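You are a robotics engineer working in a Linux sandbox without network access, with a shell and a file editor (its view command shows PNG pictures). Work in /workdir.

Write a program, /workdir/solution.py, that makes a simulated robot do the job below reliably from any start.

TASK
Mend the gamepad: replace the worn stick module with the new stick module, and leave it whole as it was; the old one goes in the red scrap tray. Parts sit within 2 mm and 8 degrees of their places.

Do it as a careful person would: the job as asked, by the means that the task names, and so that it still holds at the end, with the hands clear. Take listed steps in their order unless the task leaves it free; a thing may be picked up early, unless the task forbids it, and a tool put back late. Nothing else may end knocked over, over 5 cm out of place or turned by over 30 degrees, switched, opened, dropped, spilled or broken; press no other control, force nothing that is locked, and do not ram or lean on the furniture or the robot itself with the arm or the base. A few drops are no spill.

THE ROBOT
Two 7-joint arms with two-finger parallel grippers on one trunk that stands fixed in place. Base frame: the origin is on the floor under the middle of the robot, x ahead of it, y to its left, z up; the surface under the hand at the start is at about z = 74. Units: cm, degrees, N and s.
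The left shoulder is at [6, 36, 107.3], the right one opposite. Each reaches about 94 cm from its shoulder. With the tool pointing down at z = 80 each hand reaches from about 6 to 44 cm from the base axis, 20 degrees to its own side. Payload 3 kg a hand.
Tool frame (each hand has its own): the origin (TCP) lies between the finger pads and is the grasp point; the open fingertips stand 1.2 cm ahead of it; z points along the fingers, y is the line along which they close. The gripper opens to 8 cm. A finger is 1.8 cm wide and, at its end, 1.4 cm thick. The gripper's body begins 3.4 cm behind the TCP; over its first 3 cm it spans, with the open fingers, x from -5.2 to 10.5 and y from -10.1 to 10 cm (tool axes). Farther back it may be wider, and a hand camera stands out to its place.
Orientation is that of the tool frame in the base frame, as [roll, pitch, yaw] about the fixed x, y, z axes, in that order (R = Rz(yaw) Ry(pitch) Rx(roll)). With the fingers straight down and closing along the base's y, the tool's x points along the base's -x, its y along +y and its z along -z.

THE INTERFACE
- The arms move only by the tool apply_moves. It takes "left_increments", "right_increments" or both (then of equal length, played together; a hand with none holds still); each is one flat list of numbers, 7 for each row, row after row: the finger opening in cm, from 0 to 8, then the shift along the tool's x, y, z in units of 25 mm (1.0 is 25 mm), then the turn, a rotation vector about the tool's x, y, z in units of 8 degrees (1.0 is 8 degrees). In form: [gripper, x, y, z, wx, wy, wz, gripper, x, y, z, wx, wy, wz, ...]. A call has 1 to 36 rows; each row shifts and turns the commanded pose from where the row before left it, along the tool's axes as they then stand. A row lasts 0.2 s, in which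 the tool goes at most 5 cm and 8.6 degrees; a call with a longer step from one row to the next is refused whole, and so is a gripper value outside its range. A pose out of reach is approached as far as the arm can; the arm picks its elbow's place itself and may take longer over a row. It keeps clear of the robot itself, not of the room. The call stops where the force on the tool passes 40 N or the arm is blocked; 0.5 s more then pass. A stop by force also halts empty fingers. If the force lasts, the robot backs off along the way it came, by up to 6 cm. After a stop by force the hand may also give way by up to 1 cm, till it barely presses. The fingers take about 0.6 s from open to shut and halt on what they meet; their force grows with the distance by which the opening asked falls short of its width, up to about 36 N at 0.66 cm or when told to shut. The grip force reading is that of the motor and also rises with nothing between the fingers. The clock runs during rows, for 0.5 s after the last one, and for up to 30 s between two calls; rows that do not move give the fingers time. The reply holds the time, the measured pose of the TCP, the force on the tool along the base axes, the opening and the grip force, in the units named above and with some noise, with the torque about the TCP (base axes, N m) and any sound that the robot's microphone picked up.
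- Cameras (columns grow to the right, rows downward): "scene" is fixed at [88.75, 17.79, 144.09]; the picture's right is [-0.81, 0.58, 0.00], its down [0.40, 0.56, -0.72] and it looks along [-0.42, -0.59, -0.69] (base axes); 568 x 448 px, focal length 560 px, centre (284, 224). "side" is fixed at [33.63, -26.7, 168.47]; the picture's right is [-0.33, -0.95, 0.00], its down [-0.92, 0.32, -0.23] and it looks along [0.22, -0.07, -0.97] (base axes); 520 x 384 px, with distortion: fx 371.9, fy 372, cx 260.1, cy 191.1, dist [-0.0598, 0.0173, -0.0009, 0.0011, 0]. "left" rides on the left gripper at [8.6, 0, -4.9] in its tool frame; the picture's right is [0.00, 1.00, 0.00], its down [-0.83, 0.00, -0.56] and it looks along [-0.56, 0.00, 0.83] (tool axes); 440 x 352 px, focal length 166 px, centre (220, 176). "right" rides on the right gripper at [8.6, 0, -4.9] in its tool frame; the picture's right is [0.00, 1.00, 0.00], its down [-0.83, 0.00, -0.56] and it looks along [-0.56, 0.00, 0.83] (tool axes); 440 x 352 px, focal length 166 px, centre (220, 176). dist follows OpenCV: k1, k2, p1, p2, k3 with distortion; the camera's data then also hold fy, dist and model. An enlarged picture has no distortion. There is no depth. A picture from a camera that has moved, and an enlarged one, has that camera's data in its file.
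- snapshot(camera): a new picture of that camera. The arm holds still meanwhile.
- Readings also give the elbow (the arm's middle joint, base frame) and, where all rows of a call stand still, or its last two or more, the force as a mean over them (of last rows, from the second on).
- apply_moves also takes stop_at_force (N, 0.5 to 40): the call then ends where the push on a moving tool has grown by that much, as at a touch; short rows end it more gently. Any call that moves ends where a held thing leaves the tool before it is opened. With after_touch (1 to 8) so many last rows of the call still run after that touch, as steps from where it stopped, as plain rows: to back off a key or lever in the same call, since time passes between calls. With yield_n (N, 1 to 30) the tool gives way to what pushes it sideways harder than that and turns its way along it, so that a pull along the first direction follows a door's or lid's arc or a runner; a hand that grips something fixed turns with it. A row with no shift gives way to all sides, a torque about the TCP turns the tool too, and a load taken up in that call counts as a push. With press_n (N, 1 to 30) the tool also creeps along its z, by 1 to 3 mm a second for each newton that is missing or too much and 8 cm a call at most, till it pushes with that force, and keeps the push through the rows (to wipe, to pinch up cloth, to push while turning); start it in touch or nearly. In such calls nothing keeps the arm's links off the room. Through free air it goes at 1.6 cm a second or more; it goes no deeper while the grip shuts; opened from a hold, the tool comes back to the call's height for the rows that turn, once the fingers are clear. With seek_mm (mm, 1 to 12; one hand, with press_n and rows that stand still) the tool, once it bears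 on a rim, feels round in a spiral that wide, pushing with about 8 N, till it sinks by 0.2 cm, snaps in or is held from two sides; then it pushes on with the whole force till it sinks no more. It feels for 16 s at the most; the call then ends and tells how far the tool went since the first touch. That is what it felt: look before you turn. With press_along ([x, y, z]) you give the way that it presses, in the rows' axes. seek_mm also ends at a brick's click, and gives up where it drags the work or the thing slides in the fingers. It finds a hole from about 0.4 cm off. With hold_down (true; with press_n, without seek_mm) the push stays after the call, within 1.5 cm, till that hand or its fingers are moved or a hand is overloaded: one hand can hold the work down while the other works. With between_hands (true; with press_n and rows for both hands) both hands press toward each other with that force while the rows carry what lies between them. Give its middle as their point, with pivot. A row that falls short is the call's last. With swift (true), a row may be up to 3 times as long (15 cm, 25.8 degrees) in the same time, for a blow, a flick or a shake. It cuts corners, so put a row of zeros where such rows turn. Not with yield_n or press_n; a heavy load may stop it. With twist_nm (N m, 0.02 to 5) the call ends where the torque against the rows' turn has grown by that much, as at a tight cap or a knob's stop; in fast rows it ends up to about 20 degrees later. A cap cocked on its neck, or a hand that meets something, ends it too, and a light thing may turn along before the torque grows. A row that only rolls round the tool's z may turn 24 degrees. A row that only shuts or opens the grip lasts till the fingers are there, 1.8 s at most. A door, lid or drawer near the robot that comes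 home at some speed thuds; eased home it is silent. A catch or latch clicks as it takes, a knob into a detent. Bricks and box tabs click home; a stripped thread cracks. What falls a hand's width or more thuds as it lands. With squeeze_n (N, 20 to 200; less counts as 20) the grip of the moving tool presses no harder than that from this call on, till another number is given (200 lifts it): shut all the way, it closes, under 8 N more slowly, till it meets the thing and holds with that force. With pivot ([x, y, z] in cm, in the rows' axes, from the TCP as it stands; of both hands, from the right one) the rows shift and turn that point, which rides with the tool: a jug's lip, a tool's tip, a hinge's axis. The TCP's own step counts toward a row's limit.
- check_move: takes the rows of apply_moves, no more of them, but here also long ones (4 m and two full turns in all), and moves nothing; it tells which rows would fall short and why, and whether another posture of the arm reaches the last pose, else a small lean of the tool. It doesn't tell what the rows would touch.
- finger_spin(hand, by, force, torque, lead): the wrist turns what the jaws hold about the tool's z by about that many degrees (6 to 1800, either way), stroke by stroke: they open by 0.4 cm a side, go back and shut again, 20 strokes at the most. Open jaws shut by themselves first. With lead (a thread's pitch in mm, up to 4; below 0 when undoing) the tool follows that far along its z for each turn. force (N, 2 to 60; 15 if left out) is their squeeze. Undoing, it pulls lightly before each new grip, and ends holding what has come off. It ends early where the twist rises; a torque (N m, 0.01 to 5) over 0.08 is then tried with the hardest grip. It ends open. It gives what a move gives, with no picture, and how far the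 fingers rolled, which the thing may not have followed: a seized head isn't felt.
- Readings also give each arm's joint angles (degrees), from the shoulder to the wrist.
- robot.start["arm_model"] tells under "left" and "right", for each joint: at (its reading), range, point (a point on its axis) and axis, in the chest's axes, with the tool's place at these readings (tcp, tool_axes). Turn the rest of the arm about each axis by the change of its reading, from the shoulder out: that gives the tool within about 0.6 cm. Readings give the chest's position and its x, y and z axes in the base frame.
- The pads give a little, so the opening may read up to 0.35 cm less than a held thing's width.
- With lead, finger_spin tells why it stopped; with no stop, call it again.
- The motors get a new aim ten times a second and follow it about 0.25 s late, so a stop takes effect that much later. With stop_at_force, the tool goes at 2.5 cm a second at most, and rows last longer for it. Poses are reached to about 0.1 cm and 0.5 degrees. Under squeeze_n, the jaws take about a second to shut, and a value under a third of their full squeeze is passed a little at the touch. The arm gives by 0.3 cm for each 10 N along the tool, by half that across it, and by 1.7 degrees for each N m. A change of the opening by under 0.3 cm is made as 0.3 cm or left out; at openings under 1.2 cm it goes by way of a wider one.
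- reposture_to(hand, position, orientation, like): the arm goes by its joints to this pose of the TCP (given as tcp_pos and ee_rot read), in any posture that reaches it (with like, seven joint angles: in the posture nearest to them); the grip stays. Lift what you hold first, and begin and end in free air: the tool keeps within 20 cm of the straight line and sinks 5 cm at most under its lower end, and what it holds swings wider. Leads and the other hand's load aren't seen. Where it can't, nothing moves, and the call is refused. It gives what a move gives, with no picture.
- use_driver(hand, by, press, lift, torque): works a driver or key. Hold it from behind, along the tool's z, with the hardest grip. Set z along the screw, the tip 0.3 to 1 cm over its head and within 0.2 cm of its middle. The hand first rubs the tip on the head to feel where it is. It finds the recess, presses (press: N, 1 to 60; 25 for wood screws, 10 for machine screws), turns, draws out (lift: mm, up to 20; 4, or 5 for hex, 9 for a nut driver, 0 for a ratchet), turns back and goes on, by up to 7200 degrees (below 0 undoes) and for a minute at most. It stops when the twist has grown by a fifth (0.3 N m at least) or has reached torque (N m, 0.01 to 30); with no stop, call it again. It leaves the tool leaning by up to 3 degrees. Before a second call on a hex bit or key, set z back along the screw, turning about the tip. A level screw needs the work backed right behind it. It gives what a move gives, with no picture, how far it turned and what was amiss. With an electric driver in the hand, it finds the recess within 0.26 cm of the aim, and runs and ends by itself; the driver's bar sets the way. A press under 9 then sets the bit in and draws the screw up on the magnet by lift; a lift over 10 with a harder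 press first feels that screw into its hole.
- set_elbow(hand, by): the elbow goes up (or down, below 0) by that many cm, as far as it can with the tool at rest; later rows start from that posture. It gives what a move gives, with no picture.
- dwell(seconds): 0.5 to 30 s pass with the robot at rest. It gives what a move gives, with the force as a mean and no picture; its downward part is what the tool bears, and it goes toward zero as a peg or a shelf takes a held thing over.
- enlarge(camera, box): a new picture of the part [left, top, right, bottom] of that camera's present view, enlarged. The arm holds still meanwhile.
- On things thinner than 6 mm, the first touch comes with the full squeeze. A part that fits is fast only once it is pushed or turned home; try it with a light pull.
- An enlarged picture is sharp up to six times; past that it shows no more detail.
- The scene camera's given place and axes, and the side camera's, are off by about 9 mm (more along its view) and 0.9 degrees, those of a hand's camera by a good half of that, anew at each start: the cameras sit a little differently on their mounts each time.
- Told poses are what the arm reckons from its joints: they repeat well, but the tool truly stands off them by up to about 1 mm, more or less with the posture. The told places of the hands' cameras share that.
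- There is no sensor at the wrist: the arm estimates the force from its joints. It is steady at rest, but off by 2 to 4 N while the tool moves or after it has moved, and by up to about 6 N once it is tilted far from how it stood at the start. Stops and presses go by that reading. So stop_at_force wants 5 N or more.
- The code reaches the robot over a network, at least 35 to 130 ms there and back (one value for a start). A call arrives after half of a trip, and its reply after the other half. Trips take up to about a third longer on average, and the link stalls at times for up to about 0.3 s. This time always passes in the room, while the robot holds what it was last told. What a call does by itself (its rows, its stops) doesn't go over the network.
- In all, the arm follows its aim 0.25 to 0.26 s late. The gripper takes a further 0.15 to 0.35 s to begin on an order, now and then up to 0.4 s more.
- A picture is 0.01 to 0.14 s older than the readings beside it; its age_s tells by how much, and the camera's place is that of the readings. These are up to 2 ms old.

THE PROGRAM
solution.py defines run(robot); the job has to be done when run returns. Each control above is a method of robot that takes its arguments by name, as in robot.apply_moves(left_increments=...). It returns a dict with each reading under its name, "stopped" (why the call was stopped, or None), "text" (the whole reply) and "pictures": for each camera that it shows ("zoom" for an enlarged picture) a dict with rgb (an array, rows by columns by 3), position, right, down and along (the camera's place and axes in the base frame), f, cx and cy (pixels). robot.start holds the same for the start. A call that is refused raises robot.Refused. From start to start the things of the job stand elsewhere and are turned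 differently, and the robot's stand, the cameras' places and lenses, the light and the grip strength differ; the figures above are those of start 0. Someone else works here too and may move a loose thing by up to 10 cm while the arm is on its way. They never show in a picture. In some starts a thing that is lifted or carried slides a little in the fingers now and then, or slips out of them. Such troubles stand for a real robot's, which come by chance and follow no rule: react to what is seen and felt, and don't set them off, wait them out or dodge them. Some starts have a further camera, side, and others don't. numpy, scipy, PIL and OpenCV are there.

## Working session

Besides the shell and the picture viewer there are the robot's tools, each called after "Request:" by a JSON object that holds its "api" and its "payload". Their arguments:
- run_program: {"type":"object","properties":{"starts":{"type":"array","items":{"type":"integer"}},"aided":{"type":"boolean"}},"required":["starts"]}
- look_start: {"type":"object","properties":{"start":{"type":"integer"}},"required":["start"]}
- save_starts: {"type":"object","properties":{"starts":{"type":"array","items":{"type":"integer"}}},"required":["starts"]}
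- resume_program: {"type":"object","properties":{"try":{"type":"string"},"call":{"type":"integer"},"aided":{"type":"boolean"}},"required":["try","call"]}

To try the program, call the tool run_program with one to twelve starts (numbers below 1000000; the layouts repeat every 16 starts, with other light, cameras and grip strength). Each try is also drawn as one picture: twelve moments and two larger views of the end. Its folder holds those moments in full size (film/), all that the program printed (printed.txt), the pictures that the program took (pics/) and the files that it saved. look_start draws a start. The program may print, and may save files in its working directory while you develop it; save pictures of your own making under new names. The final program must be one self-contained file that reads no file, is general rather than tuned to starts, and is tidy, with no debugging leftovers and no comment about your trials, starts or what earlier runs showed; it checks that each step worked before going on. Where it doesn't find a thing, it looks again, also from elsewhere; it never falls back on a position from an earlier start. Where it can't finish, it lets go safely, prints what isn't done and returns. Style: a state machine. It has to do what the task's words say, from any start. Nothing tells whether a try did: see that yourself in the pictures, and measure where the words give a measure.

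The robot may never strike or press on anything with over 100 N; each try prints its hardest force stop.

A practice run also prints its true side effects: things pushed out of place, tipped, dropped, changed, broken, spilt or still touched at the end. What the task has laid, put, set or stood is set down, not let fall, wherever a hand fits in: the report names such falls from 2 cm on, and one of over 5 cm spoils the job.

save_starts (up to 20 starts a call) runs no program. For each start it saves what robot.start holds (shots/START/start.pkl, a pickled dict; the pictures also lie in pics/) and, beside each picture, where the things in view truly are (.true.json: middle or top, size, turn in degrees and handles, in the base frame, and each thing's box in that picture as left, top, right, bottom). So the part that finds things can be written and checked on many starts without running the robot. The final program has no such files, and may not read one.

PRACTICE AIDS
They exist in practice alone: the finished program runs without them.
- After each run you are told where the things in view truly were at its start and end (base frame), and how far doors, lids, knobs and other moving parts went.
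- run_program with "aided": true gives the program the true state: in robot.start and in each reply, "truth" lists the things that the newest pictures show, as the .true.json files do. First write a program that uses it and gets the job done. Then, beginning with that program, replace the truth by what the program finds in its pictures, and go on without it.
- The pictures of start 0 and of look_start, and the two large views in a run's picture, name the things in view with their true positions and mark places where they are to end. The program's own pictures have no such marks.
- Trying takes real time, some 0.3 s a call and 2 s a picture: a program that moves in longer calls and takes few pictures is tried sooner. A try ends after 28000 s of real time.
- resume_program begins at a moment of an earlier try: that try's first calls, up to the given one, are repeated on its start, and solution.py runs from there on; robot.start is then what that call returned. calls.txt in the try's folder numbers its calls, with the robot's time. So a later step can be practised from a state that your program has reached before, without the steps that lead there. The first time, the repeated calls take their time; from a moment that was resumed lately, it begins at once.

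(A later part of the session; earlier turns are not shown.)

```bash
cd /workdir && for r in 099_start94 066_start49 108_start117 111_start127 116_start137 116_start143; do echo == $r; awk '/^> /{p=($0 ~ /direction disc/ && $0 !~ /take_stock/)} p' runs/$r/log.txt | grep -v "fit gamepad" | cut -c1-210; done
```

```text
== 099_start94
> take_off direction disc #166 t234 elb 99
   #167 r [59.72, -17.79, 107.99] [-179.7, -24.8, -90.3] F [1.4, -1.1, -0.9] w 4.0 E [ 18 -30 137] [ 32   9  -7 106 -22  77 -57] {} 
   #168 r [58.95, -20.63, 105.01] [-179.7, -16.4, -82.6] F [0.6, 0.8, -1.1] w 4.0 E [ 16 -32 138] [ 29   4  -8 117 -17  64 -68] {} 
   #169 r [58.06, -24.48, 101.19] [-179.8, -6.0, -73.7] F [-1.0, -0.3, -1.1] w 4.0 E [ 15 -34 139] [ 24   1 -10 126  -7  52 -88] {} 
   REPOST [ 15 -34 139] [ 24   1 -10 126  -7  52 -88]
   #171 r [57.28, -27.38, 98.17] [-179.9, 2.4, -65.8] F [-0.1, -0.5, -1.9] w 4.0 E [ 15 -34 139] [  21    2  -12  130    4   48 -108] {} 
   REPOST [ 15 -34 139] [  21    2  -12  130    4   49 -108]
   #173 r [56.3, -30.99, 94.32] [-179.6, 12.6, -56.0] F [-1.3, -0.4, -1.9] w 4.0 E [ 18 -35 138] [  17    6  -14  130   16   51 -132] {} 
   REPOST [ 18 -35 138] [   8    6   -5  130   15   51 -131]
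   #175 r [55.63, -33.81, 91.34] [-179.8, 20.9, -48.3] F [-1.8, 1.4, -1.4] w 4.0 E [ 21 -36 136] [   4   12   -6  126   19   58 -146] {} 
   #176 r [55.62, -33.9, 82.24] [-180.0, 21.2, -48.9] F [-1.0, -0.6, -1.7] w 4.0 E [ 26 -36 133] [   3   23   -4  126   23   48 -151] {} 
   #179 r [55.6, -33.9, 81.63] [-179.9, 21.1, -48.9] F [-0.8, 0.6, -1.5] w 4.0 E [ 26 -36 133] [   2   24   -4  126   24   47 -151] {} 
   #180 r [55.62, -33.93, 81.52] [179.7, 20.8, -49.1] F [-1.7, -0.5, -1.0] w 4.0 E [ 26 -36 133] [   3   24   -4  126   23   47 -151] {} 
   #181 r [55.6, -33.93, 81.6] [-179.9, 21.1, -48.9] F [-1.0, -0.6, -1.8] w 4.0 E [ 26 -36 133] [   2   24   -4  126   24   47 -151] {} 
   #182 r [55.68, -33.95, 81.58] [-179.9, 21.1, -48.9] F [-2.2, -1.3, -1.7] w 4.0 E [ 26 -36 133] [   2   24   -4  126   24   47 -151] {} 
   #183 r [55.64, -33.94, 81.6] [-179.9, 21.1, -48.9] F [-0.7, -0.7, -0.7] w 4.0 E [ 26 -36 133] [   2   24   -4  126   24   47 -151] {} 
   #184 r [55.62, -33.9, 78.76] [179.7, 20.8, -49.1] F [-1.5, -1.1, -1.4] w 4.0 E [ 28 -36 131] [   2   28   -3  126   24   44 -152] {} 
   #185 r [55.63, -33.9, 78.76] [179.7, 20.8, -49.1] F [-1.5, -1.0, -1.4] w 2.27 E [ 28 -36 131] [   2   28   -3  126   24   44 -152] {} 
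   #186 l [40.93, -28.39, 92.16] [-173.2, 26.8, 125.4] F [-0.4, 1.5, -0.7] w 8.0 E [ 20  17 129] [ 49  34  13 105  -8  15   8] {} 
   #187 l [44.05, -33.53, 81.72] [-173.3, 26.9, 124.8] F [0.6, -0.4, 1.5] w 8.0 E [ 24  11 119] [52 54 11 85 -9 14  8] {} 
   #188 l [45.09, -35.14, 78.98] [-173.3, 26.8, 125.3] F [-1.2, 1.1, 1.5] w 8.0 E [ 24  10 115] [53 61 10 76 -9 16  8] {} 
   #189 l [45.12, -35.13, 78.08] [-173.5, 26.8, 125.3] F [-0.5, 0.3, 1.7] w 8.0 E [ 24  10 115] [53 62 10 75 -9 16  8] {} stopped in row 15 (left hand): TOUCH
   #190 l [45.14, -35.18, 77.89] [-175.5, 27.3, 125.1] F [-10.6, 9.9, 25.4] w 7.94 E [ 23   9 115] [ 56  62   7  75 -10  15  10] {'press_n': 26.0} 
   #191 r [55.52, -33.83, 79.57] [179.7, 20.8, -49.1] F [-0.4, -0.6, -2.5] w 2.27 E [ 28 -36 132] [   2   27   -3  126   24   45 -151] {} heard: pop
   #192 r [55.63, -33.9, 79.78] [179.7, 20.8, -49.1] F [-0.9, 0.1, -2.9] w 2.27 E [ 27 -36 132] [   2   26   -3  126   24   45 -151] {} 
   #193 l [45.16, -35.04, 78.18] [-172.2, 26.5, 125.1] F [-4.8, 4.8, 12.7] w 7.97 E [ 24  10 115] [52 62 12 75 -9 16  6] {} 
   #194 l [45.02, -35.29, 78.38] [-172.0, 26.8, 124.8] F [-1.1, -1.3, 1.2] w 8.0 E [ 24  10 115] [51 62 12 75 -9 16  5] {} 
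   #195 l [45.12, -35.11, 79.01] [-173.3, 26.8, 125.1] F [-0.6, 0.0, 1.2] w 8.0 E [ 24  10 115] [53 61 10 76 -9 16  7] {} 
   #196 l [43.97, -33.58, 81.76] [-173.3, 26.8, 125.1] F [-1.7, 0.4, 1.0] w 8.0 E [ 24  11 119] [52 54 10 85 -9 15  8] {} 
   #197 l [41.0, -28.31, 92.12] [-173.3, 26.8, 125.2] F [-0.1, -0.7, 0.8] w 8.0 E [ 21  17 129] [ 48  34  14 105  -8  15   8] {} 
   #198 l [29.84, 29.92, 107.84] [-179.9, 0.5, 120.3] F [2.0, 0.3, 0.9] w 8.0 E [-17  42 130] [ 15 -61  -1 165  -1  76 -45] {} 
   #199 l [30.07, 30.01, 107.98] [-179.8, -0.5, 119.8] F [0.8, -0.1, 0.0] w 8.0 E [-16  42 130] [ 15 -60  -1 164  -1  76 -45] {} 
   #200 r [55.64, -33.92, 80.17] [179.7, 20.8, -49.1] F [-0.6, -0.2, -3.4] w 2.27 E [ 27 -36 132] [   2   26   -3  126   23   45 -151] {} 
> park direction disc #200 t289 elb 23
   f16 HAND direction disc (55.65 -33.94 78.62 y-90.9 t0.3) d [-0.01 -0.01  0.  ] [-0.1  0.1  0. ] direc 1.00 all 1.00 T[-0.1  0.  -0.1] y-91.0 t0 
   #203 r [66.06, -26.4, 80.16] [179.8, 20.5, -49.0] F [-1.5, -0.7, -2.3] w 2.27 E [ 32 -34 127] [   6   39    0  102   21   53 -140] {} 
   REPOST [ 32 -32 127] [   9   39   -4  102   24   54 -142]
   #205 r [66.18, -26.44, 77.01] [179.8, 20.5, -49.1] F [-0.8, 0.1, -1.7] w 2.27 E [ 33 -32 125] [   9   43   -4  101   24   52 -143] {} 
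   #206 r [66.21, -26.49, 75.54] [179.8, 20.5, -49.1] F [0.1, -0.5, -3.0] w 2.27 E [ 34 -32 124] [   8   45   -3  100   25   50 -144] {} 
   #207 r [66.21, -26.49, 75.54] [179.8, 20.5, -49.1] F [0.1, -0.5, -2.9] w 3.68 E [ 34 -32 124] [   8   45   -3  100   25   50 -144] {} 
   #208 r [66.17, -26.49, 78.96] [179.8, 20.5, -49.1] F [-1.3, -0.2, -2.6] w 3.68 E [ 33 -33 126] [   8   40   -3  102   24   53 -142] {} 
   f17 fit direction disc (66.22 -26.51 74.01 y-91.0 t0.0) d [ 0.   -0.01  0.  ] [ 0.  0. -0.] direc 0.95 all 0.95 T[-0.  0. -0.] y-91.0 t0 
> take_up direction disc #210 t303 elb 23
   #211 r [66.19, -26.48, 78.98] [179.8, 20.5, -49.1] F [-1.7, -0.2, -2.2] w 3.98 E [ 33 -33 126] [   8   40   -3  102   24   53 -142] {} 
   #212 r [66.18, -26.52, 79.01] [179.7, 14.0, -62.3] F [-0.4, -0.8, -1.8] w 3.98 E [ 31 -31 127] [  12   38   -6  108   25   43 -130] {} 
   #213 r [66.21, -26.38, 79.03] [179.8, 6.4, -78.0] F [-1.0, 0.5, -2.1] w 3.98 E [ 30 -29 128] [  21   37  -13  111   25   35 -112] {} 
   #214 r [66.3, -26.6, 78.96] [-179.8, 0.2, -90.9] F [-0.7, 0.2, -2.4] w 3.98 E [ 30 -26 128] [ 29  38 -20 112  22  33 -95] {} 
   REPOST [ 30 -28 128] [ 22  37 -13 112  15  32 -91]
   f18 fit direction disc (66.22 -26.54 74.01 y-91.0 t0.0) d [0.02 0.   0.  ] [0. 0. 0.] direc 0.90 all 0.90 T[-0.  0. -0.] y-91.0 t0 
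   #218 r [66.15, -26.54, 78.19] [-179.9, 0.2, -91.3] F [-0.4, -0.3, -1.1] w 3.98 E [ 30 -28 127] [ 22  38 -13 113  16  31 -90] {} 
   #219 r [66.26, -26.51, 78.21] [-179.9, -0.3, -90.8] F [-0.5, -0.8, -2.7] w 3.98 E [ 30 -28 127] [ 23  38 -13 112  15  32 -90] {} 
   #220 r [66.22, -26.52, 78.23] [179.7, 0.3, -90.7] F [-1.0, 0.0, -1.4] w 3.98 E [ 30 -28 127] [ 22  38 -13 112  16  32 -91] {} 
   #221 r [66.17, -26.55, 78.13] [-179.9, -0.3, -91.3] F [-0.3, -0.7, -1.4] w 3.98 E [ 30 -28 127] [ 23  38 -13 112  15  32 -90] {} 
   #222 r [66.2, -26.5, 78.16] [-179.8, 0.3, -90.7] F [-1.2, -1.3, -0.5] w 3.98 E [ 30 -28 127] [ 22  38 -13 112  16  31 -91] {} 
   #223 r [66.27, -26.55, 78.22] [-179.9, -0.2, -91.2] F [-1.1, -0.8, -1.9] w 3.98 E [ 30 -28 127] [ 22  38 -13 112  15  32 -90] {} 
   #224 r [66.14, -26.6, 75.37] [179.6, -0.2, -90.7] F [1.3, -1.6, 1.0] w 3.98 E [ 32 -28 126] [ 21  41 -12 111  16  30 -91] {} 
   #225 r [66.21, -26.6, 75.43] [179.6, -0.2, -90.7] F [0.7, -1.2, -0.4] w 2.3 E [ 32 -28 126] [ 21  41 -12 111  16  30 -91] {} 
   #226 r [66.23, -26.59, 76.61] [179.6, -0.2, -90.7] F [-0.1, -0.1, -2.4] w 2.3 E [ 31 -28 126] [ 22  40 -12 111  15  31 -90] {} 
> fit direction disc #226 t322 elb 23
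   #227 r [66.18, -26.65, 80.03] [179.6, -0.2, -90.7] F [0.7, -1.8, -2.5] w 2.3 E [ 30 -28 128] [ 22  35 -13 113  13  34 -89] {} 
   #228 r [55.56, -33.98, 80.07] [179.7, -0.2, -90.8] F [0.4, 0.4, -2.3] w 2.27 E [ 25 -32 134] [ 18  22 -14 137  13  22 -96] {} 
   f20 HAND direction disc (55.54 -33.95 78.61 y-91.0 t0.7) d [ 0.05 -0.01 -0.  ] [-0.  -0.7  0. ] direc 1.00 all 1.00 T[-0.  0. -0.] y-114.0 t0 
   #232 r [55.66, -33.91, 79.64] [179.8, 0.6, -90.7] F [-1.1, 0.2, -0.9] w 2.27 E [ 26 -32 133] [ 16  23 -12 136  15  22 -98] {} 
   #233 r [55.59, -33.94, 79.67] [179.8, 0.6, -90.3] F [-0.8, -0.9, -1.6] w 2.27 E [ 25 -32 133] [ 16  23 -12 137  14  22 -98] {} 
   #234 r [55.57, -33.96, 79.54] [179.7, 0.6, -90.8] F [-0.1, -1.9, -1.5] w 2.27 E [ 26 -32 133] [ 16  23 -12 137  15  22 -98] {} 
   #235 r [55.57, -33.94, 79.68] [179.6, 0.1, -90.3] F [1.2, -1.0, -1.3] w 2.27 E [ 25 -32 133] [ 17  23 -13 137  14  22 -97] {} 
   #236 r [55.64, -33.97, 79.66] [179.7, 0.6, -90.2] F [0.0, 0.1, -1.2] w 2.27 E [ 26 -32 133] [ 16  23 -12 136  14  22 -98] {} 
   #237 r [55.59, -33.95, 79.61] [179.7, 0.6, -90.7] F [-0.6, 0.0, -1.8] w 2.27 E [ 26 -32 133] [ 16  23 -12 137  14  22 -98] {} 
   #238 r [55.64, -33.97, 78.81] [179.1, 0.1, -90.2] F [-1.8, -0.8, 0.0] w 2.27 E [ 26 -32 133] [ 16  24 -12 136  14  22 -98] {} stopped in row 9 (right hand): TOUCH
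   #239 r [55.62, -33.96, 78.7] [179.4, 0.1, -90.3] F [-8.4, -1.9, 19.8] w 2.27 E [ 26 -32 133] [ 16  25 -12 136  14  21 -98] {'press_n': 20.0} heard: snap
   #240 r [55.58, -33.96, 78.7] [179.5, 0.1, -90.2] F [-0.7, -0.6, -0.6] w 3.68 E [ 26 -32 133] [ 16  24 -12 136  14  21 -98] {} 
   #241 r [55.57, -33.99, 81.31] [179.5, 0.1, -90.2] F [-0.3, -1.5, -3.1] w 3.68 E [ 24 -32 134] [ 17  20 -13 137  12  24 -96] {} 
   #242 r [55.58, -33.99, 82.14] [179.5, 0.1, -90.2] F [0.2, -1.0, -2.9] w 3.68 E [ 24 -32 135] [ 17  19 -14 137  11  25 -95] {} 
0 take_off -0 park -0 -0 take_up -0 fit -23 -23 -22
> take_off direction disc #244 t344 elb 23
   #245 r [55.6, -33.98, 82.24] [179.5, 0.1, -90.2] F [-0.4, -1.4, -3.0] w 3.98 E [ 24 -32 135] [ 17  19 -14 137  11  25 -95] {} 
   #246 r [55.62, -33.86, 82.23] [179.6, 6.9, -77.6] F [-0.3, -0.8, -2.5] w 3.98 E [ 24 -34 134] [   8   19   -6  136   19   28 -116] {} 
   #247 r [55.56, -33.91, 82.23] [179.9, 14.3, -61.6] F [-0.5, -1.5, -1.1] w 3.98 E [ 25 -36 134] [   1   20   -1  132   22   37 -137] {} 
   REPOST [ 25 -35 134] [   6   20   -6  132   25   37 -139]
   #249 r [55.6, -33.85, 82.33] [-179.9, 21.0, -48.4] F [-1.5, -0.6, -2.8] w 3.98 E [ 26 -36 133] [   2   23   -4  126   23   48 -151] {} 
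   #252 r [55.62, -33.89, 81.57] [-179.9, 21.0, -48.5] F [-0.9, -0.9, -1.5] w 3.98 E [ 26 -36 133] [   2   24   -4  126   23   47 -151] {} 
   #253 r [55.58, -33.88, 81.55] [-179.9, 21.0, -48.5] F [-2.3, -0.4, -2.6] w 3.98 E [ 26 -36 133] [   2   24   -4  126   23   47 -151] {} 
   #254 r [55.53, -33.89, 78.74] [179.7, 20.9, -49.1] F [-2.0, -0.1, -1.1] w 3.98 E [ 28 -36 132] [   2   28   -3  126   24   44 -152] {} 
   #255 r [55.53, -33.85, 78.81] [179.7, 20.9, -49.1] F [-2.4, 0.2, -1.9] w 2.29 E [ 28 -36 132] [   2   28   -3  126   24   44 -152] {} 
   #256 l [40.73, -28.36, 91.99] [-173.4, 26.6, 125.3] F [-1.5, 0.3, -0.4] w 8.0 E [ 21  17 129] [ 48  34  14 105 -10  15  10] {} 
   #257 l [44.02, -33.56, 81.6] [-173.4, 26.7, 125.3] F [-1.4, 0.4, 1.2] w 8.0 E [ 24  11 119] [ 51  55  11  84 -12  15  10] {} 
   #258 l [45.05, -35.14, 79.18] [-173.0, 27.1, 125.5] F [0.3, -1.2, 1.7] w 8.0 E [ 24  10 116] [ 52  61  11  76 -11  16   9] {} 
   #259 l [45.06, -35.18, 78.07] [-173.8, 27.0, 125.2] F [-0.1, -1.1, 1.1] w 8.0 E [ 24  10 115] [ 53  62  10  75 -12  16  10] {} stopped in row 18 (left hand): TOUCH
   #260 l [45.04, -35.24, 77.87] [-175.6, 27.5, 125.0] F [-10.2, 10.6, 25.9] w 7.94 E [ 24   9 115] [ 55  63   8  75 -12  15  12] {'press_n': 26.0} 
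   #261 r [55.37, -33.89, 79.25] [179.9, 20.9, -49.0] F [-0.6, -2.3, -14.8] w 2.29 E [ 28 -36 132] [   2   27   -3  126   24   44 -152] {} 
   #262 r [55.56, -33.85, 78.99] [179.4, 20.9, -49.2] F [-3.4, -3.9, -10.4] w 2.29 E [ 28 -36 132] [   2   28   -3  126   24   44 -151] {} 
trouble the direction disc did not come off
> recover direction disc #262 t376 elb 23
   #263 l [45.11, -35.16, 78.21] [-172.2, 26.7, 124.9] F [-0.9, 0.7, 11.2] w 8.0 E [ 25  10 115] [ 51  63  13  75 -11  16   7] {} 
   #264 l [44.99, -35.08, 78.43] [-172.0, 26.2, 125.7] F [-0.1, -1.5, 1.7] w 8.0 E [ 25  10 115] [ 51  62  13  76 -11  17   8] {} 
   #265 l [45.08, -35.09, 79.13] [-173.0, 27.1, 125.3] F [-0.2, 0.9, 1.4] w 8.0 E [ 24  10 116] [ 52  61  12  76 -11  16   9] {} 
   #266 l [43.96, -33.58, 81.52] [-173.7, 26.4, 125.5] F [-1.4, 0.1, 2.1] w 8.0 E [ 24  11 119] [ 52  55  11  84 -12  15  11] {} 
   #267 l [40.74, -28.33, 91.92] [-173.6, 26.9, 125.1] F [-0.8, -0.1, 0.7] w 8.0 E [ 21  17 129] [ 48  34  14 105 -10  15  11] {} 
   #268 l [30.32, 30.04, 108.18] [-179.6, -0.3, 119.8] F [-0.3, -0.4, 1.8] w 8.0 E [-16  42 131] [ 14 -59   0 164   0  76 -46] {} 
   #270 r [55.69, -33.83, 79.21] [179.5, 20.8, -49.2] F [-0.8, 0.5, -3.5] w 3.99 E [ 28 -36 132] [   2   27   -3  126   24   44 -151] {} 
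   #271 r [55.7, -33.81, 82.71] [179.5, 20.8, -49.2] F [-1.5, 0.6, -4.4] w 3.99 E [ 26 -36 133] [   2   22   -3  126   22   48 -149] {} 
1 take_off -22
> take_off direction disc #271 t391 elb 23
   #272 r [55.58, -33.92, 82.26] [179.9, 21.2, -49.0] F [-1.3, -1.1, -2.3] w 3.99 E [ 26 -36 133] [   2   23   -3  126   23   48 -150] {} 
   #275 r [55.75, -33.78, 81.61] [-179.8, 20.7, -47.4] F [-0.9, -1.2, -1.8] w 3.99 E [ 26 -36 133] [   2   24   -3  126   22   47 -151] {} 
   #276 r [55.72, -33.79, 81.61] [179.9, 21.1, -47.5] F [0.1, 0.1, -3.0] w 3.99 E [ 26 -36 133] [   2   24   -3  126   22   47 -151] {} 
   #277 r [55.71, -33.79, 81.53] [179.9, 21.1, -48.0] F [0.2, -0.2, -2.9] w 3.99 E [ 26 -36 133] [   1   24   -3  126   22   47 -151] {} 
   #278 r [55.77, -33.86, 81.6] [179.9, 21.1, -48.0] F [-1.4, 0.2, -3.4] w 3.99 E [ 26 -36 133] [   1   24   -3  126   22   47 -151] {} 
   #279 r [55.81, -33.79, 81.64] [-179.7, 20.7, -47.4] F [-1.7, -0.6, -2.7] w 3.99 E [ 26 -36 133] [   1   24   -2  126   22   47 -151] {} 
   #280 r [55.68, -33.76, 81.61] [179.9, 21.1, -47.5] F [-1.5, 1.3, -2.5] w 3.99 E [ 26 -36 133] [   1   24   -2  126   22   47 -151] {} 
   #281 r [55.7, -33.86, 78.69] [179.9, 21.2, -48.0] F [-1.9, 0.3, -1.1] w 3.99 E [ 28 -36 131] [   1   28   -2  125   23   44 -152] {} 
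   #282 r [55.7, -33.85, 78.68] [179.9, 21.1, -48.0] F [-2.1, 0.3, -1.2] w 2.3 E [ 28 -36 131] [   1   28   -2  125   23   44 -152] {} 
   #283 l [40.71, -28.57, 92.06] [-173.4, 26.6, 126.2] F [-1.1, 0.6, 0.8] w 8.0 E [ 21  17 129] [ 47  34  15 104 -12  16  13] {} 
   #284 l [44.18, -33.66, 81.73] [-173.0, 26.8, 126.4] F [-2.3, -0.2, 2.3] w 8.0 E [ 24  11 119] [ 51  55  12  84 -14  15  12] {} 
   #285 l [45.22, -35.3, 79.03] [-173.4, 27.2, 126.3] F [-2.3, -0.2, 2.1] w 8.0 E [ 24  10 115] [ 52  62  11  76 -14  16  12] {} 
   #286 l [45.27, -35.38, 78.08] [-173.7, 27.0, 126.3] F [-0.4, 0.7, 1.6] w 8.0 E [ 24  10 114] [ 52  63  11  74 -14  16  12] {} stopped in row 16 (left hand): TOUCH
   #287 l [45.28, -35.42, 77.88] [-175.6, 27.4, 126.0] F [-8.3, 7.0, 25.8] w 7.96 E [ 24   9 114] [ 54  63   8  74 -14  16  14] {'press_n': 26.0} 
   #288 r [55.61, -33.86, 79.2] [-180.0, 21.1, -47.9] F [-2.4, -2.5, -14.1] w 2.3 E [ 28 -36 132] [   0   27   -2  126   23   44 -152] {} 
   #289 r [55.79, -33.83, 78.88] [179.6, 21.1, -48.1] F [-0.8, -2.0, -7.4] w 2.3 E [ 28 -36 131] [   1   28   -2  125   23   45 -152] {} 
trouble the direction disc did not come off
> recover direction disc #289 t422 elb 22
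   #290 l [45.37, -35.27, 78.2] [-172.1, 27.0, 125.9] F [0.1, -3.3, 12.8] w 7.98 E [ 25  10 114] [ 50  63  13  74 -13  16   9] {} 
   #291 l [45.09, -35.09, 78.26] [-172.2, 25.9, 126.7] F [-0.7, -0.9, 1.5] w 8.0 E [ 25  10 115] [ 51  62  13  75 -13  17  11] {} 
< truncated lines 125-655 >
...1.1, -0.9, 2.0] w 8.0 E [ 26  11 116] [ 48  60  15  75 -31  20  34] {} 
   #806 l [48.2, -36.04, 79.13] [-172.9, 26.9, 136.8] F [-0.1, 0.5, 0.5] w 8.0 E [ 26  10 112] [ 48  67  16  66 -30  23  31] {} 
   #807 l [48.19, -36.08, 78.07] [-173.8, 26.7, 136.5] F [-1.0, 1.4, 1.8] w 8.0 E [ 26  10 112] [ 49  68  15  64 -30  23  32] {} stopped in row 15 (left hand): TOUCH
   #808 l [48.21, -36.16, 77.88] [-175.7, 27.3, 136.5] F [-9.3, 12.1, 24.6] w 8.0 E [ 25  10 111] [ 51  69  13  63 -31  23  34] {'press_n': 26.0} 
   #809 r [58.06, -32.86, 79.3] [-179.7, 21.2, -37.3] F [-1.2, -2.5, -14.6] w 2.27 E [ 29 -36 130] [   1   31   -1  119   18   49 -156] {} 
   #810 r [58.21, -32.82, 79.02] [179.9, 21.0, -37.5] F [-2.1, -3.1, -8.7] w 2.27 E [ 29 -36 130] [   1   31   -1  118   18   49 -156] {} 
trouble the direction disc did not come off
> recover direction disc #810 t1304 elb 22
   #811 l [48.23, -36.03, 78.22] [-172.2, 26.7, 136.3] F [-3.9, 1.1, 11.1] w 7.97 E [ 26  11 112] [ 48  68  17  65 -29  22  29] {} 
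   #812 l [48.1, -36.01, 78.4] [-172.4, 26.5, 136.8] F [-0.7, 0.6, 0.5] w 8.0 E [ 26  10 112] [ 48  68  16  65 -29  22  30] {} 
   #813 l [48.19, -36.11, 79.04] [-172.7, 26.9, 136.7] F [-1.5, 0.0, 0.9] w 8.0 E [ 26  11 112] [ 48  67  16  66 -29  22  31] {} 
   #814 l [46.8, -34.72, 81.71] [-173.5, 27.1, 136.3] F [0.1, -0.6, 0.8] w 8.0 E [ 25  11 116] [ 48  60  15  75 -30  20  34] {} 
   #815 l [42.71, -30.27, 92.1] [-173.5, 26.7, 136.8] F [-1.7, -0.4, 2.0] w 8.0 E [ 23  16 127] [ 45  38  17  97 -29  20  36] {} 
   #816 l [31.34, 29.99, 109.05] [-178.4, -2.0, 118.9] F [0.1, 1.2, 0.7] w 8.0 E [-15  37 132] [  6 -55   6 160   5  78 -53] {} 
   #818 r [58.36, -32.75, 79.18] [-179.7, 20.9, -37.3] F [-1.4, 0.0, -2.5] w 3.96 E [ 29 -36 130] [   1   31   -1  118   18   49 -156] {} 
   #819 r [58.38, -32.79, 82.7] [-179.7, 20.9, -37.4] F [-2.0, -0.3, -2.8] w 3.96 E [ 28 -36 132] [   1   26   -1  119   17   52 -155] {} 
   REPOST [ 28 -35 132] [   6   27   -6  119   20   53 -157]
21 take_off -36
> take_off direction disc #820 t1320 elb 22
   #821 r [58.23, -32.76, 82.27] [179.8, 20.7, -37.5] F [-1.6, 0.7, -0.7] w 3.96 E [ 28 -34 132] [   6   27   -6  119   19   52 -156] {} 
   #824 r [58.36, -32.69, 81.61] [-179.9, 21.1, -36.4] F [-1.8, -0.1, -0.3] w 3.96 E [ 28 -35 131] [   6   28   -6  118   19   52 -158] {} 
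   #825 r [58.37, -32.76, 78.78] [180.0, 21.1, -36.5] F [0.2, 0.3, -0.4] w 3.96 E [ 30 -34 130] [   5   32   -5  118   20   50 -158] {} 
   #826 r [58.37, -32.75, 78.78] [180.0, 21.1, -36.5] F [0.0, 0.2, -0.4] w 2.27 E [ 30 -34 130] [   5   32   -5  118   20   50 -158] {} 
   #827 l [42.7, -30.51, 92.13] [-173.3, 26.7, 137.5] F [-1.9, -0.2, 1.2] w 8.0 E [ 23  16 127] [ 44  39  19  96 -32  21  39] {} 
   #828 l [47.02, -34.79, 81.72] [-173.2, 26.9, 137.5] F [-0.4, 1.1, 0.8] w 8.0 E [ 26  11 116] [ 48  60  16  74 -32  21  35] {} 
   #829 l [48.32, -36.1, 79.08] [-173.2, 26.9, 137.5] F [0.1, 0.9, 1.0] w 8.0 E [ 26  10 112] [ 48  67  16  65 -31  23  33] {} 
   #830 l [48.42, -36.22, 78.09] [-173.8, 27.0, 137.4] F [-0.5, -0.5, 1.4] w 8.0 E [ 26  10 111] [ 49  69  15  63 -31  23  33] {} stopped in row 16 (left hand): TOUCH
   #831 l [48.45, -36.26, 77.93] [-175.2, 27.5, 137.4] F [-4.9, 5.2, 25.3] w 7.98 E [ 25  10 111] [ 50  69  13  63 -31  24  35] {'press_n': 26.0} 
   #832 r [58.18, -32.77, 79.22] [-179.8, 21.1, -36.4] F [-2.2, -1.0, -14.9] w 2.27 E [ 29 -35 130] [   5   31   -5  118   20   50 -158] {} 
   #833 r [58.34, -32.74, 78.95] [179.6, 21.0, -36.7] F [-5.0, -0.5, -10.5] w 2.27 E [ 30 -34 130] [   5   32   -5  118   20   50 -158] {} 
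trouble the direction disc did not come off
> recover direction disc #833 t1346 elb 22
   #834 l [48.45, -36.1, 78.19] [-172.4, 26.7, 136.8] F [0.3, 1.7, 12.1] w 8.0 E [ 26  10 111] [ 48  69  17  64 -30  23  30] {} 
   #835 l [48.16, -36.02, 78.32] [-172.4, 26.3, 138.1] F [-0.2, 1.6, 1.0] w 8.0 E [ 26  10 112] [ 48  68  16  65 -30  23  32] {} 
   #836 l [48.3, -36.18, 79.11] [-172.9, 27.0, 137.4] F [-1.2, 0.0, 0.4] w 8.0 E [ 26  10 112] [ 48  67  16  65 -30  23  32] {} 
   #837 l [47.04, -34.8, 81.76] [-173.3, 26.8, 137.8] F [0.9, -0.1, 1.6] w 8.0 E [ 25  11 116] [ 48  60  15  74 -31  21  35] {} 
   #838 l [42.61, -30.56, 92.11] [-173.3, 26.9, 137.2] F [-1.4, 1.0, 1.0] w 8.0 E [ 23  16 127] [ 45  39  17  97 -30  21  38] {} 
   #839 l [31.08, 29.91, 109.2] [-178.3, -2.0, 119.0] F [1.0, -0.1, 1.1] w 8.0 E [-15  38 132] [  6 -56   6 160   5  78 -52] {} 
   #841 r [58.5, -32.72, 79.19] [179.9, 20.9, -36.6] F [-0.2, -0.3, -2.6] w 3.96 E [ 29 -35 130] [   5   31   -5  118   20   50 -158] {} 
   #842 r [58.53, -32.72, 82.66] [179.9, 20.9, -36.6] F [-0.6, 0.1, -3.3] w 3.96 E [ 28 -35 132] [   5   27   -5  118   18   53 -156] {} 
22 take_off -36
> take_off direction disc #842 t1362 elb 22
   #843 r [58.33, -32.7, 82.29] [179.9, 21.0, -36.6] F [-1.0, -0.2, -2.4] w 3.96 E [ 28 -35 132] [   5   27   -5  119   18   53 -157] {} 
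   #846 r [58.49, -32.72, 81.6] [179.9, 21.0, -36.0] F [-0.5, 0.4, -0.7] w 3.96 E [ 28 -35 131] [   5   28   -5  118   18   52 -157] {} 
   #847 r [58.44, -32.59, 81.61] [179.9, 20.9, -36.1] F [-0.1, 0.4, -0.7] w 3.96 E [ 28 -35 131] [   5   28   -5  118   18   52 -157] {} 
   #848 r [58.43, -32.72, 81.53] [-179.6, 21.2, -35.9] F [-0.3, 0.7, -0.5] w 3.96 E [ 28 -35 131] [   5   28   -4  118   19   52 -158] {} 
   #849 r [58.42, -32.69, 81.61] [179.9, 21.0, -36.6] F [-1.5, 0.9, -0.4] w 3.96 E [ 28 -35 131] [   5   28   -5  118   19   52 -157] {} 
   #850 r [58.52, -32.62, 81.58] [179.9, 21.0, -36.1] F [-0.8, 0.5, -1.2] w 3.96 E [ 28 -35 131] [   5   28   -4  118   18   52 -157] {} 
   #851 r [58.43, -32.72, 81.61] [179.9, 21.0, -36.1] F [-1.1, 0.2, -1.2] w 3.96 E [ 28 -35 131] [   5   28   -4  118   18   52 -157] {} 
   #852 r [58.46, -32.59, 78.75] [179.9, 21.0, -36.1] F [-1.3, 0.7, -1.3] w 3.96 E [ 30 -35 130] [   4   32   -4  117   19   50 -158] {} 
   #853 r [58.44, -32.61, 78.77] [180.0, 20.9, -36.1] F [-1.4, 0.6, -1.5] w 2.27 E [ 30 -35 130] [   4   32   -4  118   19   49 -158] {} 
   #854 l [42.76, -30.48, 92.03] [-173.3, 26.7, 138.1] F [-1.8, 1.7, 1.0] w 8.0 E [ 23  16 127] [ 44  39  19  96 -32  21  40] {} 
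   #855 l [47.04, -34.77, 81.59] [-173.3, 26.8, 137.5] F [0.1, 1.1, -0.6] w 8.0 E [ 26  11 116] [ 47  60  16  74 -32  21  36] {} 
   #856 l [48.59, -36.29, 79.06] [-173.3, 26.6, 138.1] F [-0.1, -0.6, 1.3] w 8.0 E [ 26  10 112] [ 48  68  16  63 -31  24  33] {} 
   #857 l [48.51, -36.22, 78.09] [-173.5, 27.3, 138.0] F [0.1, -1.3, 1.9] w 8.0 E [ 26  10 111] [ 49  69  15  63 -31  23  34] {} stopped in row 16 (left hand): TOUCH
   #858 l [48.52, -36.31, 77.89] [-175.5, 28.0, 137.7] F [-5.9, 5.9, 25.2] w 7.98 E [ 25  10 111] [ 51  69  13  62 -32  23  36] {'press_n': 26.0} 
   #859 r [58.25, -32.62, 79.28] [-179.8, 21.0, -36.0] F [-3.5, -0.9, -14.9] w 2.27 E [ 29 -35 130] [   4   31   -4  118   19   50 -158] {} 
   #860 r [58.48, -32.58, 78.93] [179.6, 21.1, -36.2] F [-5.6, -1.1, -9.4] w 2.27 E [ 30 -35 130] [   4   32   -4  117   19   50 -157] {} 
trouble the direction disc did not come off
> recover direction disc #860 t1393 elb 22
   #861 l [48.57, -36.18, 78.22] [-172.0, 26.5, 137.6] F [-1.8, 1.3, 10.7] w 8.0 E [ 26  10 111] [ 47  69  17  63 -30  23  31] {} 
   #862 l [48.4, -36.03, 78.28] [-172.3, 26.5, 138.4] F [-0.4, 1.7, 1.1] w 8.0 E [ 26  11 112] [ 48  68  16  64 -30  23  33] {} 
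   #863 l [48.4, -36.28, 79.13] [-173.0, 26.6, 138.1] F [-0.4, 0.9, 0.3] w 8.0 E [ 26  10 112] [ 48  68  16  64 -31  24  33] {} 
   #864 l [46.98, -34.67, 81.58] [-173.3, 27.0, 137.4] F [-1.0, 0.0, 1.5] w 8.0 E [ 26  11 116] [ 48  60  15  75 -32  21  35] {} 
   #865 l [42.84, -30.6, 92.05] [-173.7, 26.6, 137.8] F [-0.4, 0.1, 0.3] w 8.0 E [ 23  16 127] [ 45  39  17  96 -31  22  38] {} 
   #866 l [31.15, 29.83, 109.24] [-177.9, -2.1, 119.0] F [0.7, 0.1, 1.1] w 8.0 E [-15  38 132] [  6 -55   6 160   5  78 -52] {} 
   #868 r [58.62, -32.62, 79.05] [179.9, 21.0, -36.1] F [-2.2, 1.1, -2.6] w 3.98 E [ 30 -35 130] [   4   32   -4  117   19   50 -158] {} 
   #869 r [58.62, -32.6, 82.61] [179.9, 21.0, -36.1] F [0.7, -0.6, -2.7] w 3.98 E [ 28 -35 132] [   4   27   -4  118   18   53 -156] {} 
23 take_off -35
== 066_start49
> take_up direction disc #510 t779 elb 19
   f75 fit direction disc (62.39 -17.23 74.05 y-93.1 t0.0) d [ 0.02 -0.02  0.  ] [0. 0. 0.] direc 0.94 all 0.94 T[ 0.   0.  -0.1] y-93.0 t0 
> fit direction disc #520 t794 elb 19
   f77 HAND direction disc (60.52 -24.78 78.63 y-93.1 t0.1) d [0.01 0.03 0.  ] [0.1 0.1 0. ] direc 1.00 all 1.00 T[-0.  -0.  -0.1] y-112.0 t0 
   #531 r [60.5, -24.71, 78.99] [-179.6, 0.3, -93.5] F [1.4, -0.4, -0.8] w 2.29 E [ 28 -30 131]  {} stopped in row 9 (right hand): TOUCH
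   #532 r [60.34, -24.59, 78.61] [-179.6, 0.2, -93.8] F [1.1, -0.5, -1.3] w 2.29 E [ 28 -30 131]  {'press_n': 8.0, 'seek_mm': 3.0} the right tool went since the first touch: [-0.19, 0.11, -0.08] | heard: snap |
   #533 r [60.37, -24.59, 78.58] [-179.4, 0.2, -93.8] F [-6.7, -2.5, 18.1] w 2.29 E [ 28 -30 131]  {'press_n': 20.0} 
> choose direction disc #538 t819 elb 19
== 108_start117
> take_off direction disc #238 t351 elb 19
   #261 l [41.43, -36.87, 78.1] [-173.5, 27.3, 123.7] F [-0.1, 1.2, 0.9] w 8.0 E [ 23   9 115]  {} stopped in row 16 (left hand): TOUCH
   #262 l [41.42, -36.94, 77.93] [-175.2, 27.8, 123.7] F [-6.1, 9.3, 25.3] w 7.97 E [ 22   9 115]  {'press_n': 26.0} 
   #263 r [51.91, -35.93, 79.6] [-179.9, 20.9, -50.7] F [0.6, 0.6, -0.8] w 2.27 E [ 26 -36 133]  {} heard: pop
> park direction disc #271 t408 elb 19
   f29 HAND direction disc (51.92 -35.91 78.69 y-92.4 t0.3) d [-0.   -0.02  0.  ] [-0.2  0.2 -0. ] direc 0.55 all 0.55 T[-0.  0. -0.] y-92.0 t0 
   f30 HAND direction disc (51.92 -35.91 78.69 y-92.4 t0.6) d [-0.01 -0.03  0.  ] [-0.4  0.4  0. ] direc 0.55 all 0.55 T[-0.  0. -0.] y-92.0 t0 
   f31 HAND direction disc (51.95 -35.92 78.38 y-91.4 t15.0) d [0.14 0.12 0.16] [  9.9 -11.3   0. ] direc 0.56 all 0.56 T[ 0.  -0.1  0.3] y-92.0 t0 
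   f32 HAND direction disc (51.99 -36.00 78.73 y-92.4 t0.2) d [-0.22 -0.22  0.4 ] [ 0.1 -0.1  0. ] direc 0.48 all 0.48 T[-0.1  0.1 -0.1] y-92.0 t0 
   f33 HAND direction disc (51.83 -35.80 78.65 y-92.4 t1.3) d [ 0.28  0.24 -0.03] [-0.8  1.  -0. ] direc 0.52 all 0.52 T[ 0.1 -0.1  0. ] y-92.0 t0 
   f34 fit direction disc (66.87 -23.91 74.05 y-92.5 t0.0) d [ 0.02 -0.03  0.  ] [0. 0. 0.] direc 0.90 all 0.90 T[-0.1 -0.1 -0.1] y-93.0 t0 
> take_up direction disc #497 t750 elb 19
   f55 fit direction disc (66.88 -23.92 74.05 y-92.5 t0.0) d [0.01 0.01 0.  ] [0. 0. 0.] direc 0.94 all 0.94 T[-0.1 -0.1 -0.1] y-93.0 t0 
> fit direction disc #512 t771 elb 19
   f57 HAND direction disc (52.11 -35.85 78.65 y-93.7 t0.1) d [ 0.02  0.01 -0.  ] [ 0. -0.  0.] direc 0.99 all 0.99 T[-0.  -0.1  0. ] y-119.0 t0 
   #523 r [52.12, -35.8, 78.65] [180.0, 0.5, -93.9] F [-5.7, 0.2, 19.6] w 2.3 E [ 25 -35 134]  {'press_n': 20.0} heard: snap
== 111_start127
> take_off direction disc #171 t239 elb 18
   #193 l [43.62, -29.52, 78.1] [-173.6, 27.0, 124.4] F [-0.5, 0.0, -2.4] w 7.99 E [ 24  11 120]  {} stopped in row 14 (left hand): TOUCH
   #194 l [43.63, -29.6, 77.9] [-175.7, 27.9, 124.2] F [-8.0, 8.6, 25.8] w 7.94 E [ 23  11 120]  {'press_n': 26.0} 
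   #195 r [53.98, -28.26, 79.65] [179.9, 20.8, -49.4] F [-0.5, -1.2, -0.9] w 2.27 E [ 27 -34 132]  {} heard: pop
> park direction disc #203 t292 elb 18
   f16 HAND direction disc (53.98 -28.31 78.65 y-91.4 t0.9) d [-0.05 -0.02  0.01] [-0.5  0.6 -0. ] direc 0.94 all 0.94 T[0.1 0.1 0. ] y-92.0 t0 
   #209 r [61.44, -23.76, 75.59] [179.7, 20.3, -49.3] F [-0.3, -1.1, 1.4] w 2.27 E [ 32 -31 127]  {} stopped in row 11 (right hand): TOUCH
   f17 fit direction disc (61.48 -23.82 73.99 y-91.3 t0.0) d [0.04 0.04 0.  ] [0. 0. 0.] direc 0.93 all 0.93 T[ 0.   0.1 -0. ] y-91.0 t0 
> take_up direction disc #681 t1006 elb 15
   f96 fit direction disc (61.48 -23.81 73.99 y-91.3 t0.0) d [0.   0.02 0.  ] [0. 0. 0.] direc 0.92 all 0.92 T[ 0.   0.1 -0. ] y-91.0 t0 
> fit direction disc #697 t1029 elb 15
   f98 HAND direction disc (54.22 -28.27 78.60 y-91.3 t0.0) d [ 0.05 -0.   -0.  ] [-0. -0.  0.] direc 0.99 all 0.99 T[-0.   0.2 -0. ] y-67.0 t0 
   #710 r [54.28, -28.11, 78.56] [179.8, 0.1, -91.6] F [-7.1, -2.6, 18.9] w 2.3 E [ 26 -32 133]  {'press_n': 20.0} heard: snap
== 116_start137
> take_off direction disc #167 t233 elb 22
   #191 l [41.37, -37.32, 77.91] [-173.4, 26.9, 123.8] F [0.4, 2.4, 0.7] w 7.99 E [ 23   9 114]  {} stopped in row 16 (left hand): TOUCH
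   #192 l [41.33, -37.38, 77.69] [-175.6, 27.6, 123.5] F [-7.0, 8.9, 25.6] w 7.96 E [ 22   8 114]  {'press_n': 26.0} 
   #193 r [51.9, -36.28, 79.73] [-179.9, 21.1, -50.3] F [3.2, -0.7, -1.3] w 2.28 E [ 26 -36 133]  {} heard: pop
> park direction disc #202 t287 elb 22
   f16 HAND direction disc (51.91 -36.37 78.60 y-92.2 t1.0) d [-0.    0.03 -0.02] [-0.5  0.7 -0. ] direc 1.00 all 1.00 T[-0.1  0.1 -0. ] y-92.0 t0 
   #209 r [39.86, -30.4, 75.65] [-179.7, 20.1, -5.1] F [1.2, 1.0, 0.2] w 2.28 E [ 24 -32 134]  {} stopped in row 11 (right hand): TOUCH
   f17 fit direction disc (39.95 -30.40 74.04 y-47.1 t0.0) d [0.04 0.05 0.  ] [0. 0. 0.] direc 0.99 all 0.99 T[-0.2 -0.  -0.1] y-47.0 t0 
> take_up direction disc #500 t716 elb 22
   f55 fit direction disc (39.84 -30.38 74.04 y-47.1 t0.0) d [-0.09 -0.07  0.  ] [0. 0. 0.] direc 0.83 all 0.83 T[-0.  -0.  -0.1] y-47.0 t0 
> fit direction disc #519 t741 elb 22
   f57 HAND direction disc (52.39 -36.73 78.65 y-94.0 t0.3) d [-0. -0.  0.] [-0.   0.5 -0. ] direc 0.98 all 0.98 T[0. 0. 0.] y-94.0 t0 
   #532 r [52.38, -36.75, 78.64] [-179.9, -0.3, -94.9] F [-4.5, 0.3, 17.5] w 2.28 E [ 25 -34 134]  {'press_n': 20.0} heard: snap
== 116_start143
> take_off direction disc #174 t236 elb 16
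   #197 l [43.53, -29.4, 78.09] [-173.4, 26.7, 124.4] F [3.1, -0.2, 0.8] w 8.0 E [ 24  12 120]  {} stopped in row 13 (left hand): TOUCH
   #198 l [43.54, -29.47, 77.93] [-175.2, 27.3, 124.3] F [-4.2, 6.1, 24.4] w 7.95 E [ 23  11 120]  {'press_n': 26.0} 
   #199 r [54.14, -28.11, 79.65] [179.7, 20.8, -49.3] F [0.1, -1.0, -0.8] w 2.27 E [ 27 -32 132]  {} heard: pop
> park direction disc #207 t287 elb 16
   f16 HAND direction disc (54.02 -28.16 78.56 y-91.6 t0.9) d [-0.03 -0.01  0.  ] [-0.5  0.6 -0. ] direc 1.00 all 1.00 T[ 0.1 -0.   0.1] y-92.0 t0 
   f17 fit direction disc (61.60 -23.72 73.96 y-91.6 t0.0) d [0.06 0.03 0.  ] [0. 0. 0.] direc 0.93 all 0.93 T[0. 0. 0.] y-92.0 t0 
> take_up direction disc #493 t701 elb 16
   f54 fit direction disc (61.56 -23.69 73.96 y-91.6 t0.0) d [-0.03 -0.04  0.  ] [0. 0. 0.] direc 0.92 all 0.92 T[ 0. -0.  0.] y-92.0 t0 
> fit direction disc #509 t723 elb 16
   f56 HAND direction disc (53.91 -28.33 78.48 y-93.1 t0.2) d [ 0.02 -0.03 -0.  ] [-0. -0.  0.] direc 1.00 all 1.00 T[-0.  0. -0.] y-93.0 t0 
   #519 r [54.01, -28.47, 78.6] [-179.9, 0.2, -92.9] F [-5.1, -1.0, 17.9] w 2.3 E [ 25 -32 133]  {'press_n': 20.0} heard: snap
```

```bash
cd /workdir && ls -t dev/exp | head -5; ls -d runs/09[89]* runs/10[0-4]* | tr '\n' ' '; for f in $(ls -t dev/exp/*.py | head -2); do echo "--- $f"; cat $f; done; for r in runs/10[0-3]_*; do echo == $r; head -c 700 $r/printed.txt; done
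```

```text
loc2.py
loc1.py
e45.py
blob1.py
e44.py
runs/098_start94 runs/099_start94 runs/100_start94 runs/101_start1001 runs/102_start1001 runs/103_start1001 runs/104_start1001 --- dev/exp/loc2.py
__name__='x'; exec(open('/workdir/dev/exp/loc1.py').read())
import time
run='runs/111_start132'; j=load(run+'/ck_551.pkl'); ps=zooms(run,551,605)
for k in (3,6):
  vs=[view_of(j,p) for p in ps[k:k+3]]
  for table in (j.table,j.table+30):
    t0=time.time(); T,s=_loc(j.eye,j.plate,vs,[np.array([61.04,-25.74,75.96]),np.array([69.75,-29.77,77.32])],table); print(_p(T),'%.2f'%s,'%.1fs'%(time.time()-t0))
--- dev/exp/loc1.py
exec(open('/workdir/dev/ck.py').read())
import json
from PIL import Image
def view_of(j,p):
    d=json.load(open(p[:-3]+'json')); d['rgb']=np.array(Image.open(p).convert('RGB'))
    C=np.eye(4); C[:3,:3]=np.array([d['right'],d['down'],d['along']]).T; C[:3,3]=d['position']
    H=C@inverse(CAMERA); so=[s.placed(H) for s in hand_solids(8.0)]
    return View(j.eye,d,H,so[:1]+so[-4:])
def zooms(run,a,b):
    z=[int(l.split()[0]) for l in open(run+'/calls.txt') if l.split()[-1]=='enlarge']
    pics=sorted(glob.glob(run+'/pics/*_zoom.png'),key=lambda f:int(f.split('/')[-1].split('_')[0]))
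    return [p for n,p in zip(z,pics) if a<n<=b]
if __name__=='__main__':
  run='runs/111_start132'; j=load(run+'/ck_551.pkl'); ps=zooms(run,551,605); print(len(ps))
  vs=[view_of(j,p) for p in ps[3:6]]; t=j.plate
  t.put(pose(61.45,-26.0,j.table,-60))
  for sp in (ON_TABLE,ANYHOW):
    T,s=_fit(j.eye,t,vs,sp,None,0.5); print(_p(T),s['all'],[round(_fit(j.eye,t,[v],sp,None,0.3)[1]['all'],2) for v in vs])
  ims=[]
  for v in vs:
    im=cv2.resize(np.clip(v.rgb*1.25,0,255).astype('u1'),None,fx=1.4,fy=1.4,interpolation=cv2.INTER_CUBIC)
    P,N,C,O=v.outline(t.solids()); sp=v.project(P); sc=v.focal/v.in_camera(P)[:,2]
    sh,cl=v.edges(sp,N,C,2.5)
    for p,a,b in zip(sp,np.abs(sh/sc),cl): cv2.circle(im,(int(round(1.4*p[0]+.2)),int(round(1.4*p[1]+.2))),1,(255,0,0) if b<=0.4 else (255,255,0) if a>0.07 else (0,255,0),-1)
    ims.append(im)
  cv2.imwrite('dev/view.jpg',np.hstack(ims)[...,::-1])
== runs/100_start94
0 pop 0.15:-0.5/26
snap
1 None -0.02:-2.8/25 -0.02:-5.2/25 -0.02:-7.9/25 -0.02:-10.7/26 -0.02:-13.2/25 -0.02:-16.0/26 -0.02:-18.4/25 -0.02:-21.1/26 -0.01:-23.7/26 -0.01:-26.3/26 0.03:-28.1/26 0.12:-28.9/26 0.15:-29.6/26 0.28:-32.0/27 0.42:-33.1/26 0.55:-33.6/26
== runs/101_start1001
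['right_tcp_pos: [42.22, -49.66, 80.81]', 'right_ee_rot: [-157.6, -3.8, -58.1]', 'right_force: [-2.0, -1.2, -0.9]', 'right_joint angles: [-89.1, 28.1, 67.2, 161.1, 45.9, -11.6, -197.0]', 'right_elbow: [13.9, -53.61, 133.7]', 'stopped in row 2 (right hand): the arm was blocked (forearm on something outside); the commanded pose is now the measured one']
== runs/102_start1001
up [-20   5   0 158  -1  16  38] [ 16 -40 138]
4 [0.06 0.03 1.  ] [-19   5  -2 157  -8  21  44] [ 16 -40 138]
    [-19   5  -2 157  -8  21  44] [ 16 -40 138]
8 [0.12 0.08 0.99] [-17   6  -4 155 -15  25  52] [ 17 -40 138]
    [-17   6  -4 155 -15  25  52] [ 17 -40 138]
12 [0.18 0.11 0.98] [-16   6  -4 153 -18  30  55] [ 17 -40 138]
    [-16   6  -4 153 -18  30  55] [ 17 -40 138]
16 [0.23 0.15 0.96] [-14   8  -4 151 -22  34  59] [ 18 -40 138]
    [-14   8  -4 151 -22  34  59] [ 18 -40 138]
20 [0.29 0.18 0.94] [-13   9  -4 149 -23  38  62] [ 18 -39 137]
    [-13   9  -4 149 -23  38  62] [ 18 -39 137]
24 [0.34 0.21 0.91] [-12  10  -4 147 -25  43  64] [ 19 -39 137]
    [-12  10  -4 147 -25  43  6== runs/103_start1001
```

```bash
cd /workdir && for r in runs/098_start94 runs/099_start94 runs/100_start94; do echo == $r; sed -n '/^def experiment/,$p' $r/solution.py; head -c 600 $r/printed.txt; done
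```

```text
== runs/098_start94
def experiment(job):
    disc=job.covers[2]
    def off():
        t=[t for t in _S['truth'] if 'disc' in t['name']]
        return '%.0f'%wrapped(t[0]['yaw']-yaw_of(disc.pose)) if t else '-'
    seen=[]
    pic=job.link.picture
    def picture(control,**k):
        r=pic(control,**k); seen.append(off()); return r
    job.link.picture=picture
    global CKPT; CKPT=0
    for k in range(CYCLES):
        job.part=disc; seen.clear()
        try:
            for st in (job.take_off,job.park,job.take_up,job.fit):
                seen.append(st.__name__); st()
        except Trouble as t:
            print('trouble',t); break
        print(k,' '.join(seen))
#246 0 take_off -0 park -0 -1 take_up -1 fit -1 -1 -1
#268 trouble the direction disc did not come off
== runs/099_start94
def experiment(job):
    disc=job.covers[2]
    def off():
        t=[t for t in _S['truth'] if 'disc' in t['name']]
        return '%.0f'%wrapped(t[0]['yaw']-yaw_of(disc.pose)) if t else '-'
    seen=[]
    pic=job.link.picture
    def picture(control,**k):
        r=pic(control,**k); seen.append(off()); return r
    job.link.picture=picture
    global CKPT; CKPT=0
    for k in range(CYCLES):
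        job.part=disc; seen.clear()
        try:
            for st in (job.take_off,job.park,job.take_up,job.fit):
                seen.append(st.__name__); st()
        except Trouble as t:
            print('trouble',t); job.recover()
            if not disc.fast: break
        print(k,' '.join(seen))
#244 0 take_off -0 park -0 -0 take_up -0 fit -23 -23 -22
#262 trouble the direction disc did not come off
#271 1 take_off -22
#289 trouble the direction disc did not come off
#299 2 take_off -22
#317 trouble the direction disc did not come off
#327 3 take_off -23
#344 trouble the direction disc did not come off
#353 4 take_off -24
#371 trouble the direction disc did not come off
#381 5 take_off -27
#398 trouble the direction disc did not come off
#408 6 take_off -29
#427 trouble the direction disc did not come off
#437 7 take_off -31
#456 trouble the direction disc did not come off
#466 8 take== runs/100_start94
def experiment(job):
    global CKPT; CKPT=0
    part=job.part; hand=job.right
    job.approach(part,part.off_grasp); job.grip(part,part.off_grasp)
    job.hold_pad(job.pad.pose@part.hold)
    gripped=hand.pose
    for k in range(2):
        job.link.sound=None; out=[]
        job.link.call('dwell',seconds=0.5); f0=hand.reading('force')[2]
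        for i in range(16):
            hand.play(hand.rows([hand.pose,raised(hand.pose,0.11)]))
            out.append('%.2f:%.1f/%.0f'%(hand.pose[2,3]-gripped[2,3],hand.reading('force')[2]-f0,job.left.reading('force')[2]))
            if job.link.sound: break
        _print(k,job.link.sound,' '.join(out))
        if not job.link.sound: break
        job.link.sound=None
        hand.touch(raised(gripped,-0.05)); hand.press(PUSH,10); _print(job.link.sound)
        hand.move(gripped,0.1)
0 pop 0.15:-0.5/26
snap
1 None -0.02:-2.8/25 -0.02:-5.2/25 -0.02:-7.9/25 -0.02:-10.7/26 -0.02:-13.2/25 -0.02:-16.0/26 -0.02:-18.4/25 -0.02:-21.1/26 -0.01:-23.7/26 -0.01:-26.3/26 0.03:-28.1/26 0.12:-28.9/26 0.15:-29.6/26 0.28:-32.0/27 0.42:-33.1/26 0.55:-33.6/26
```

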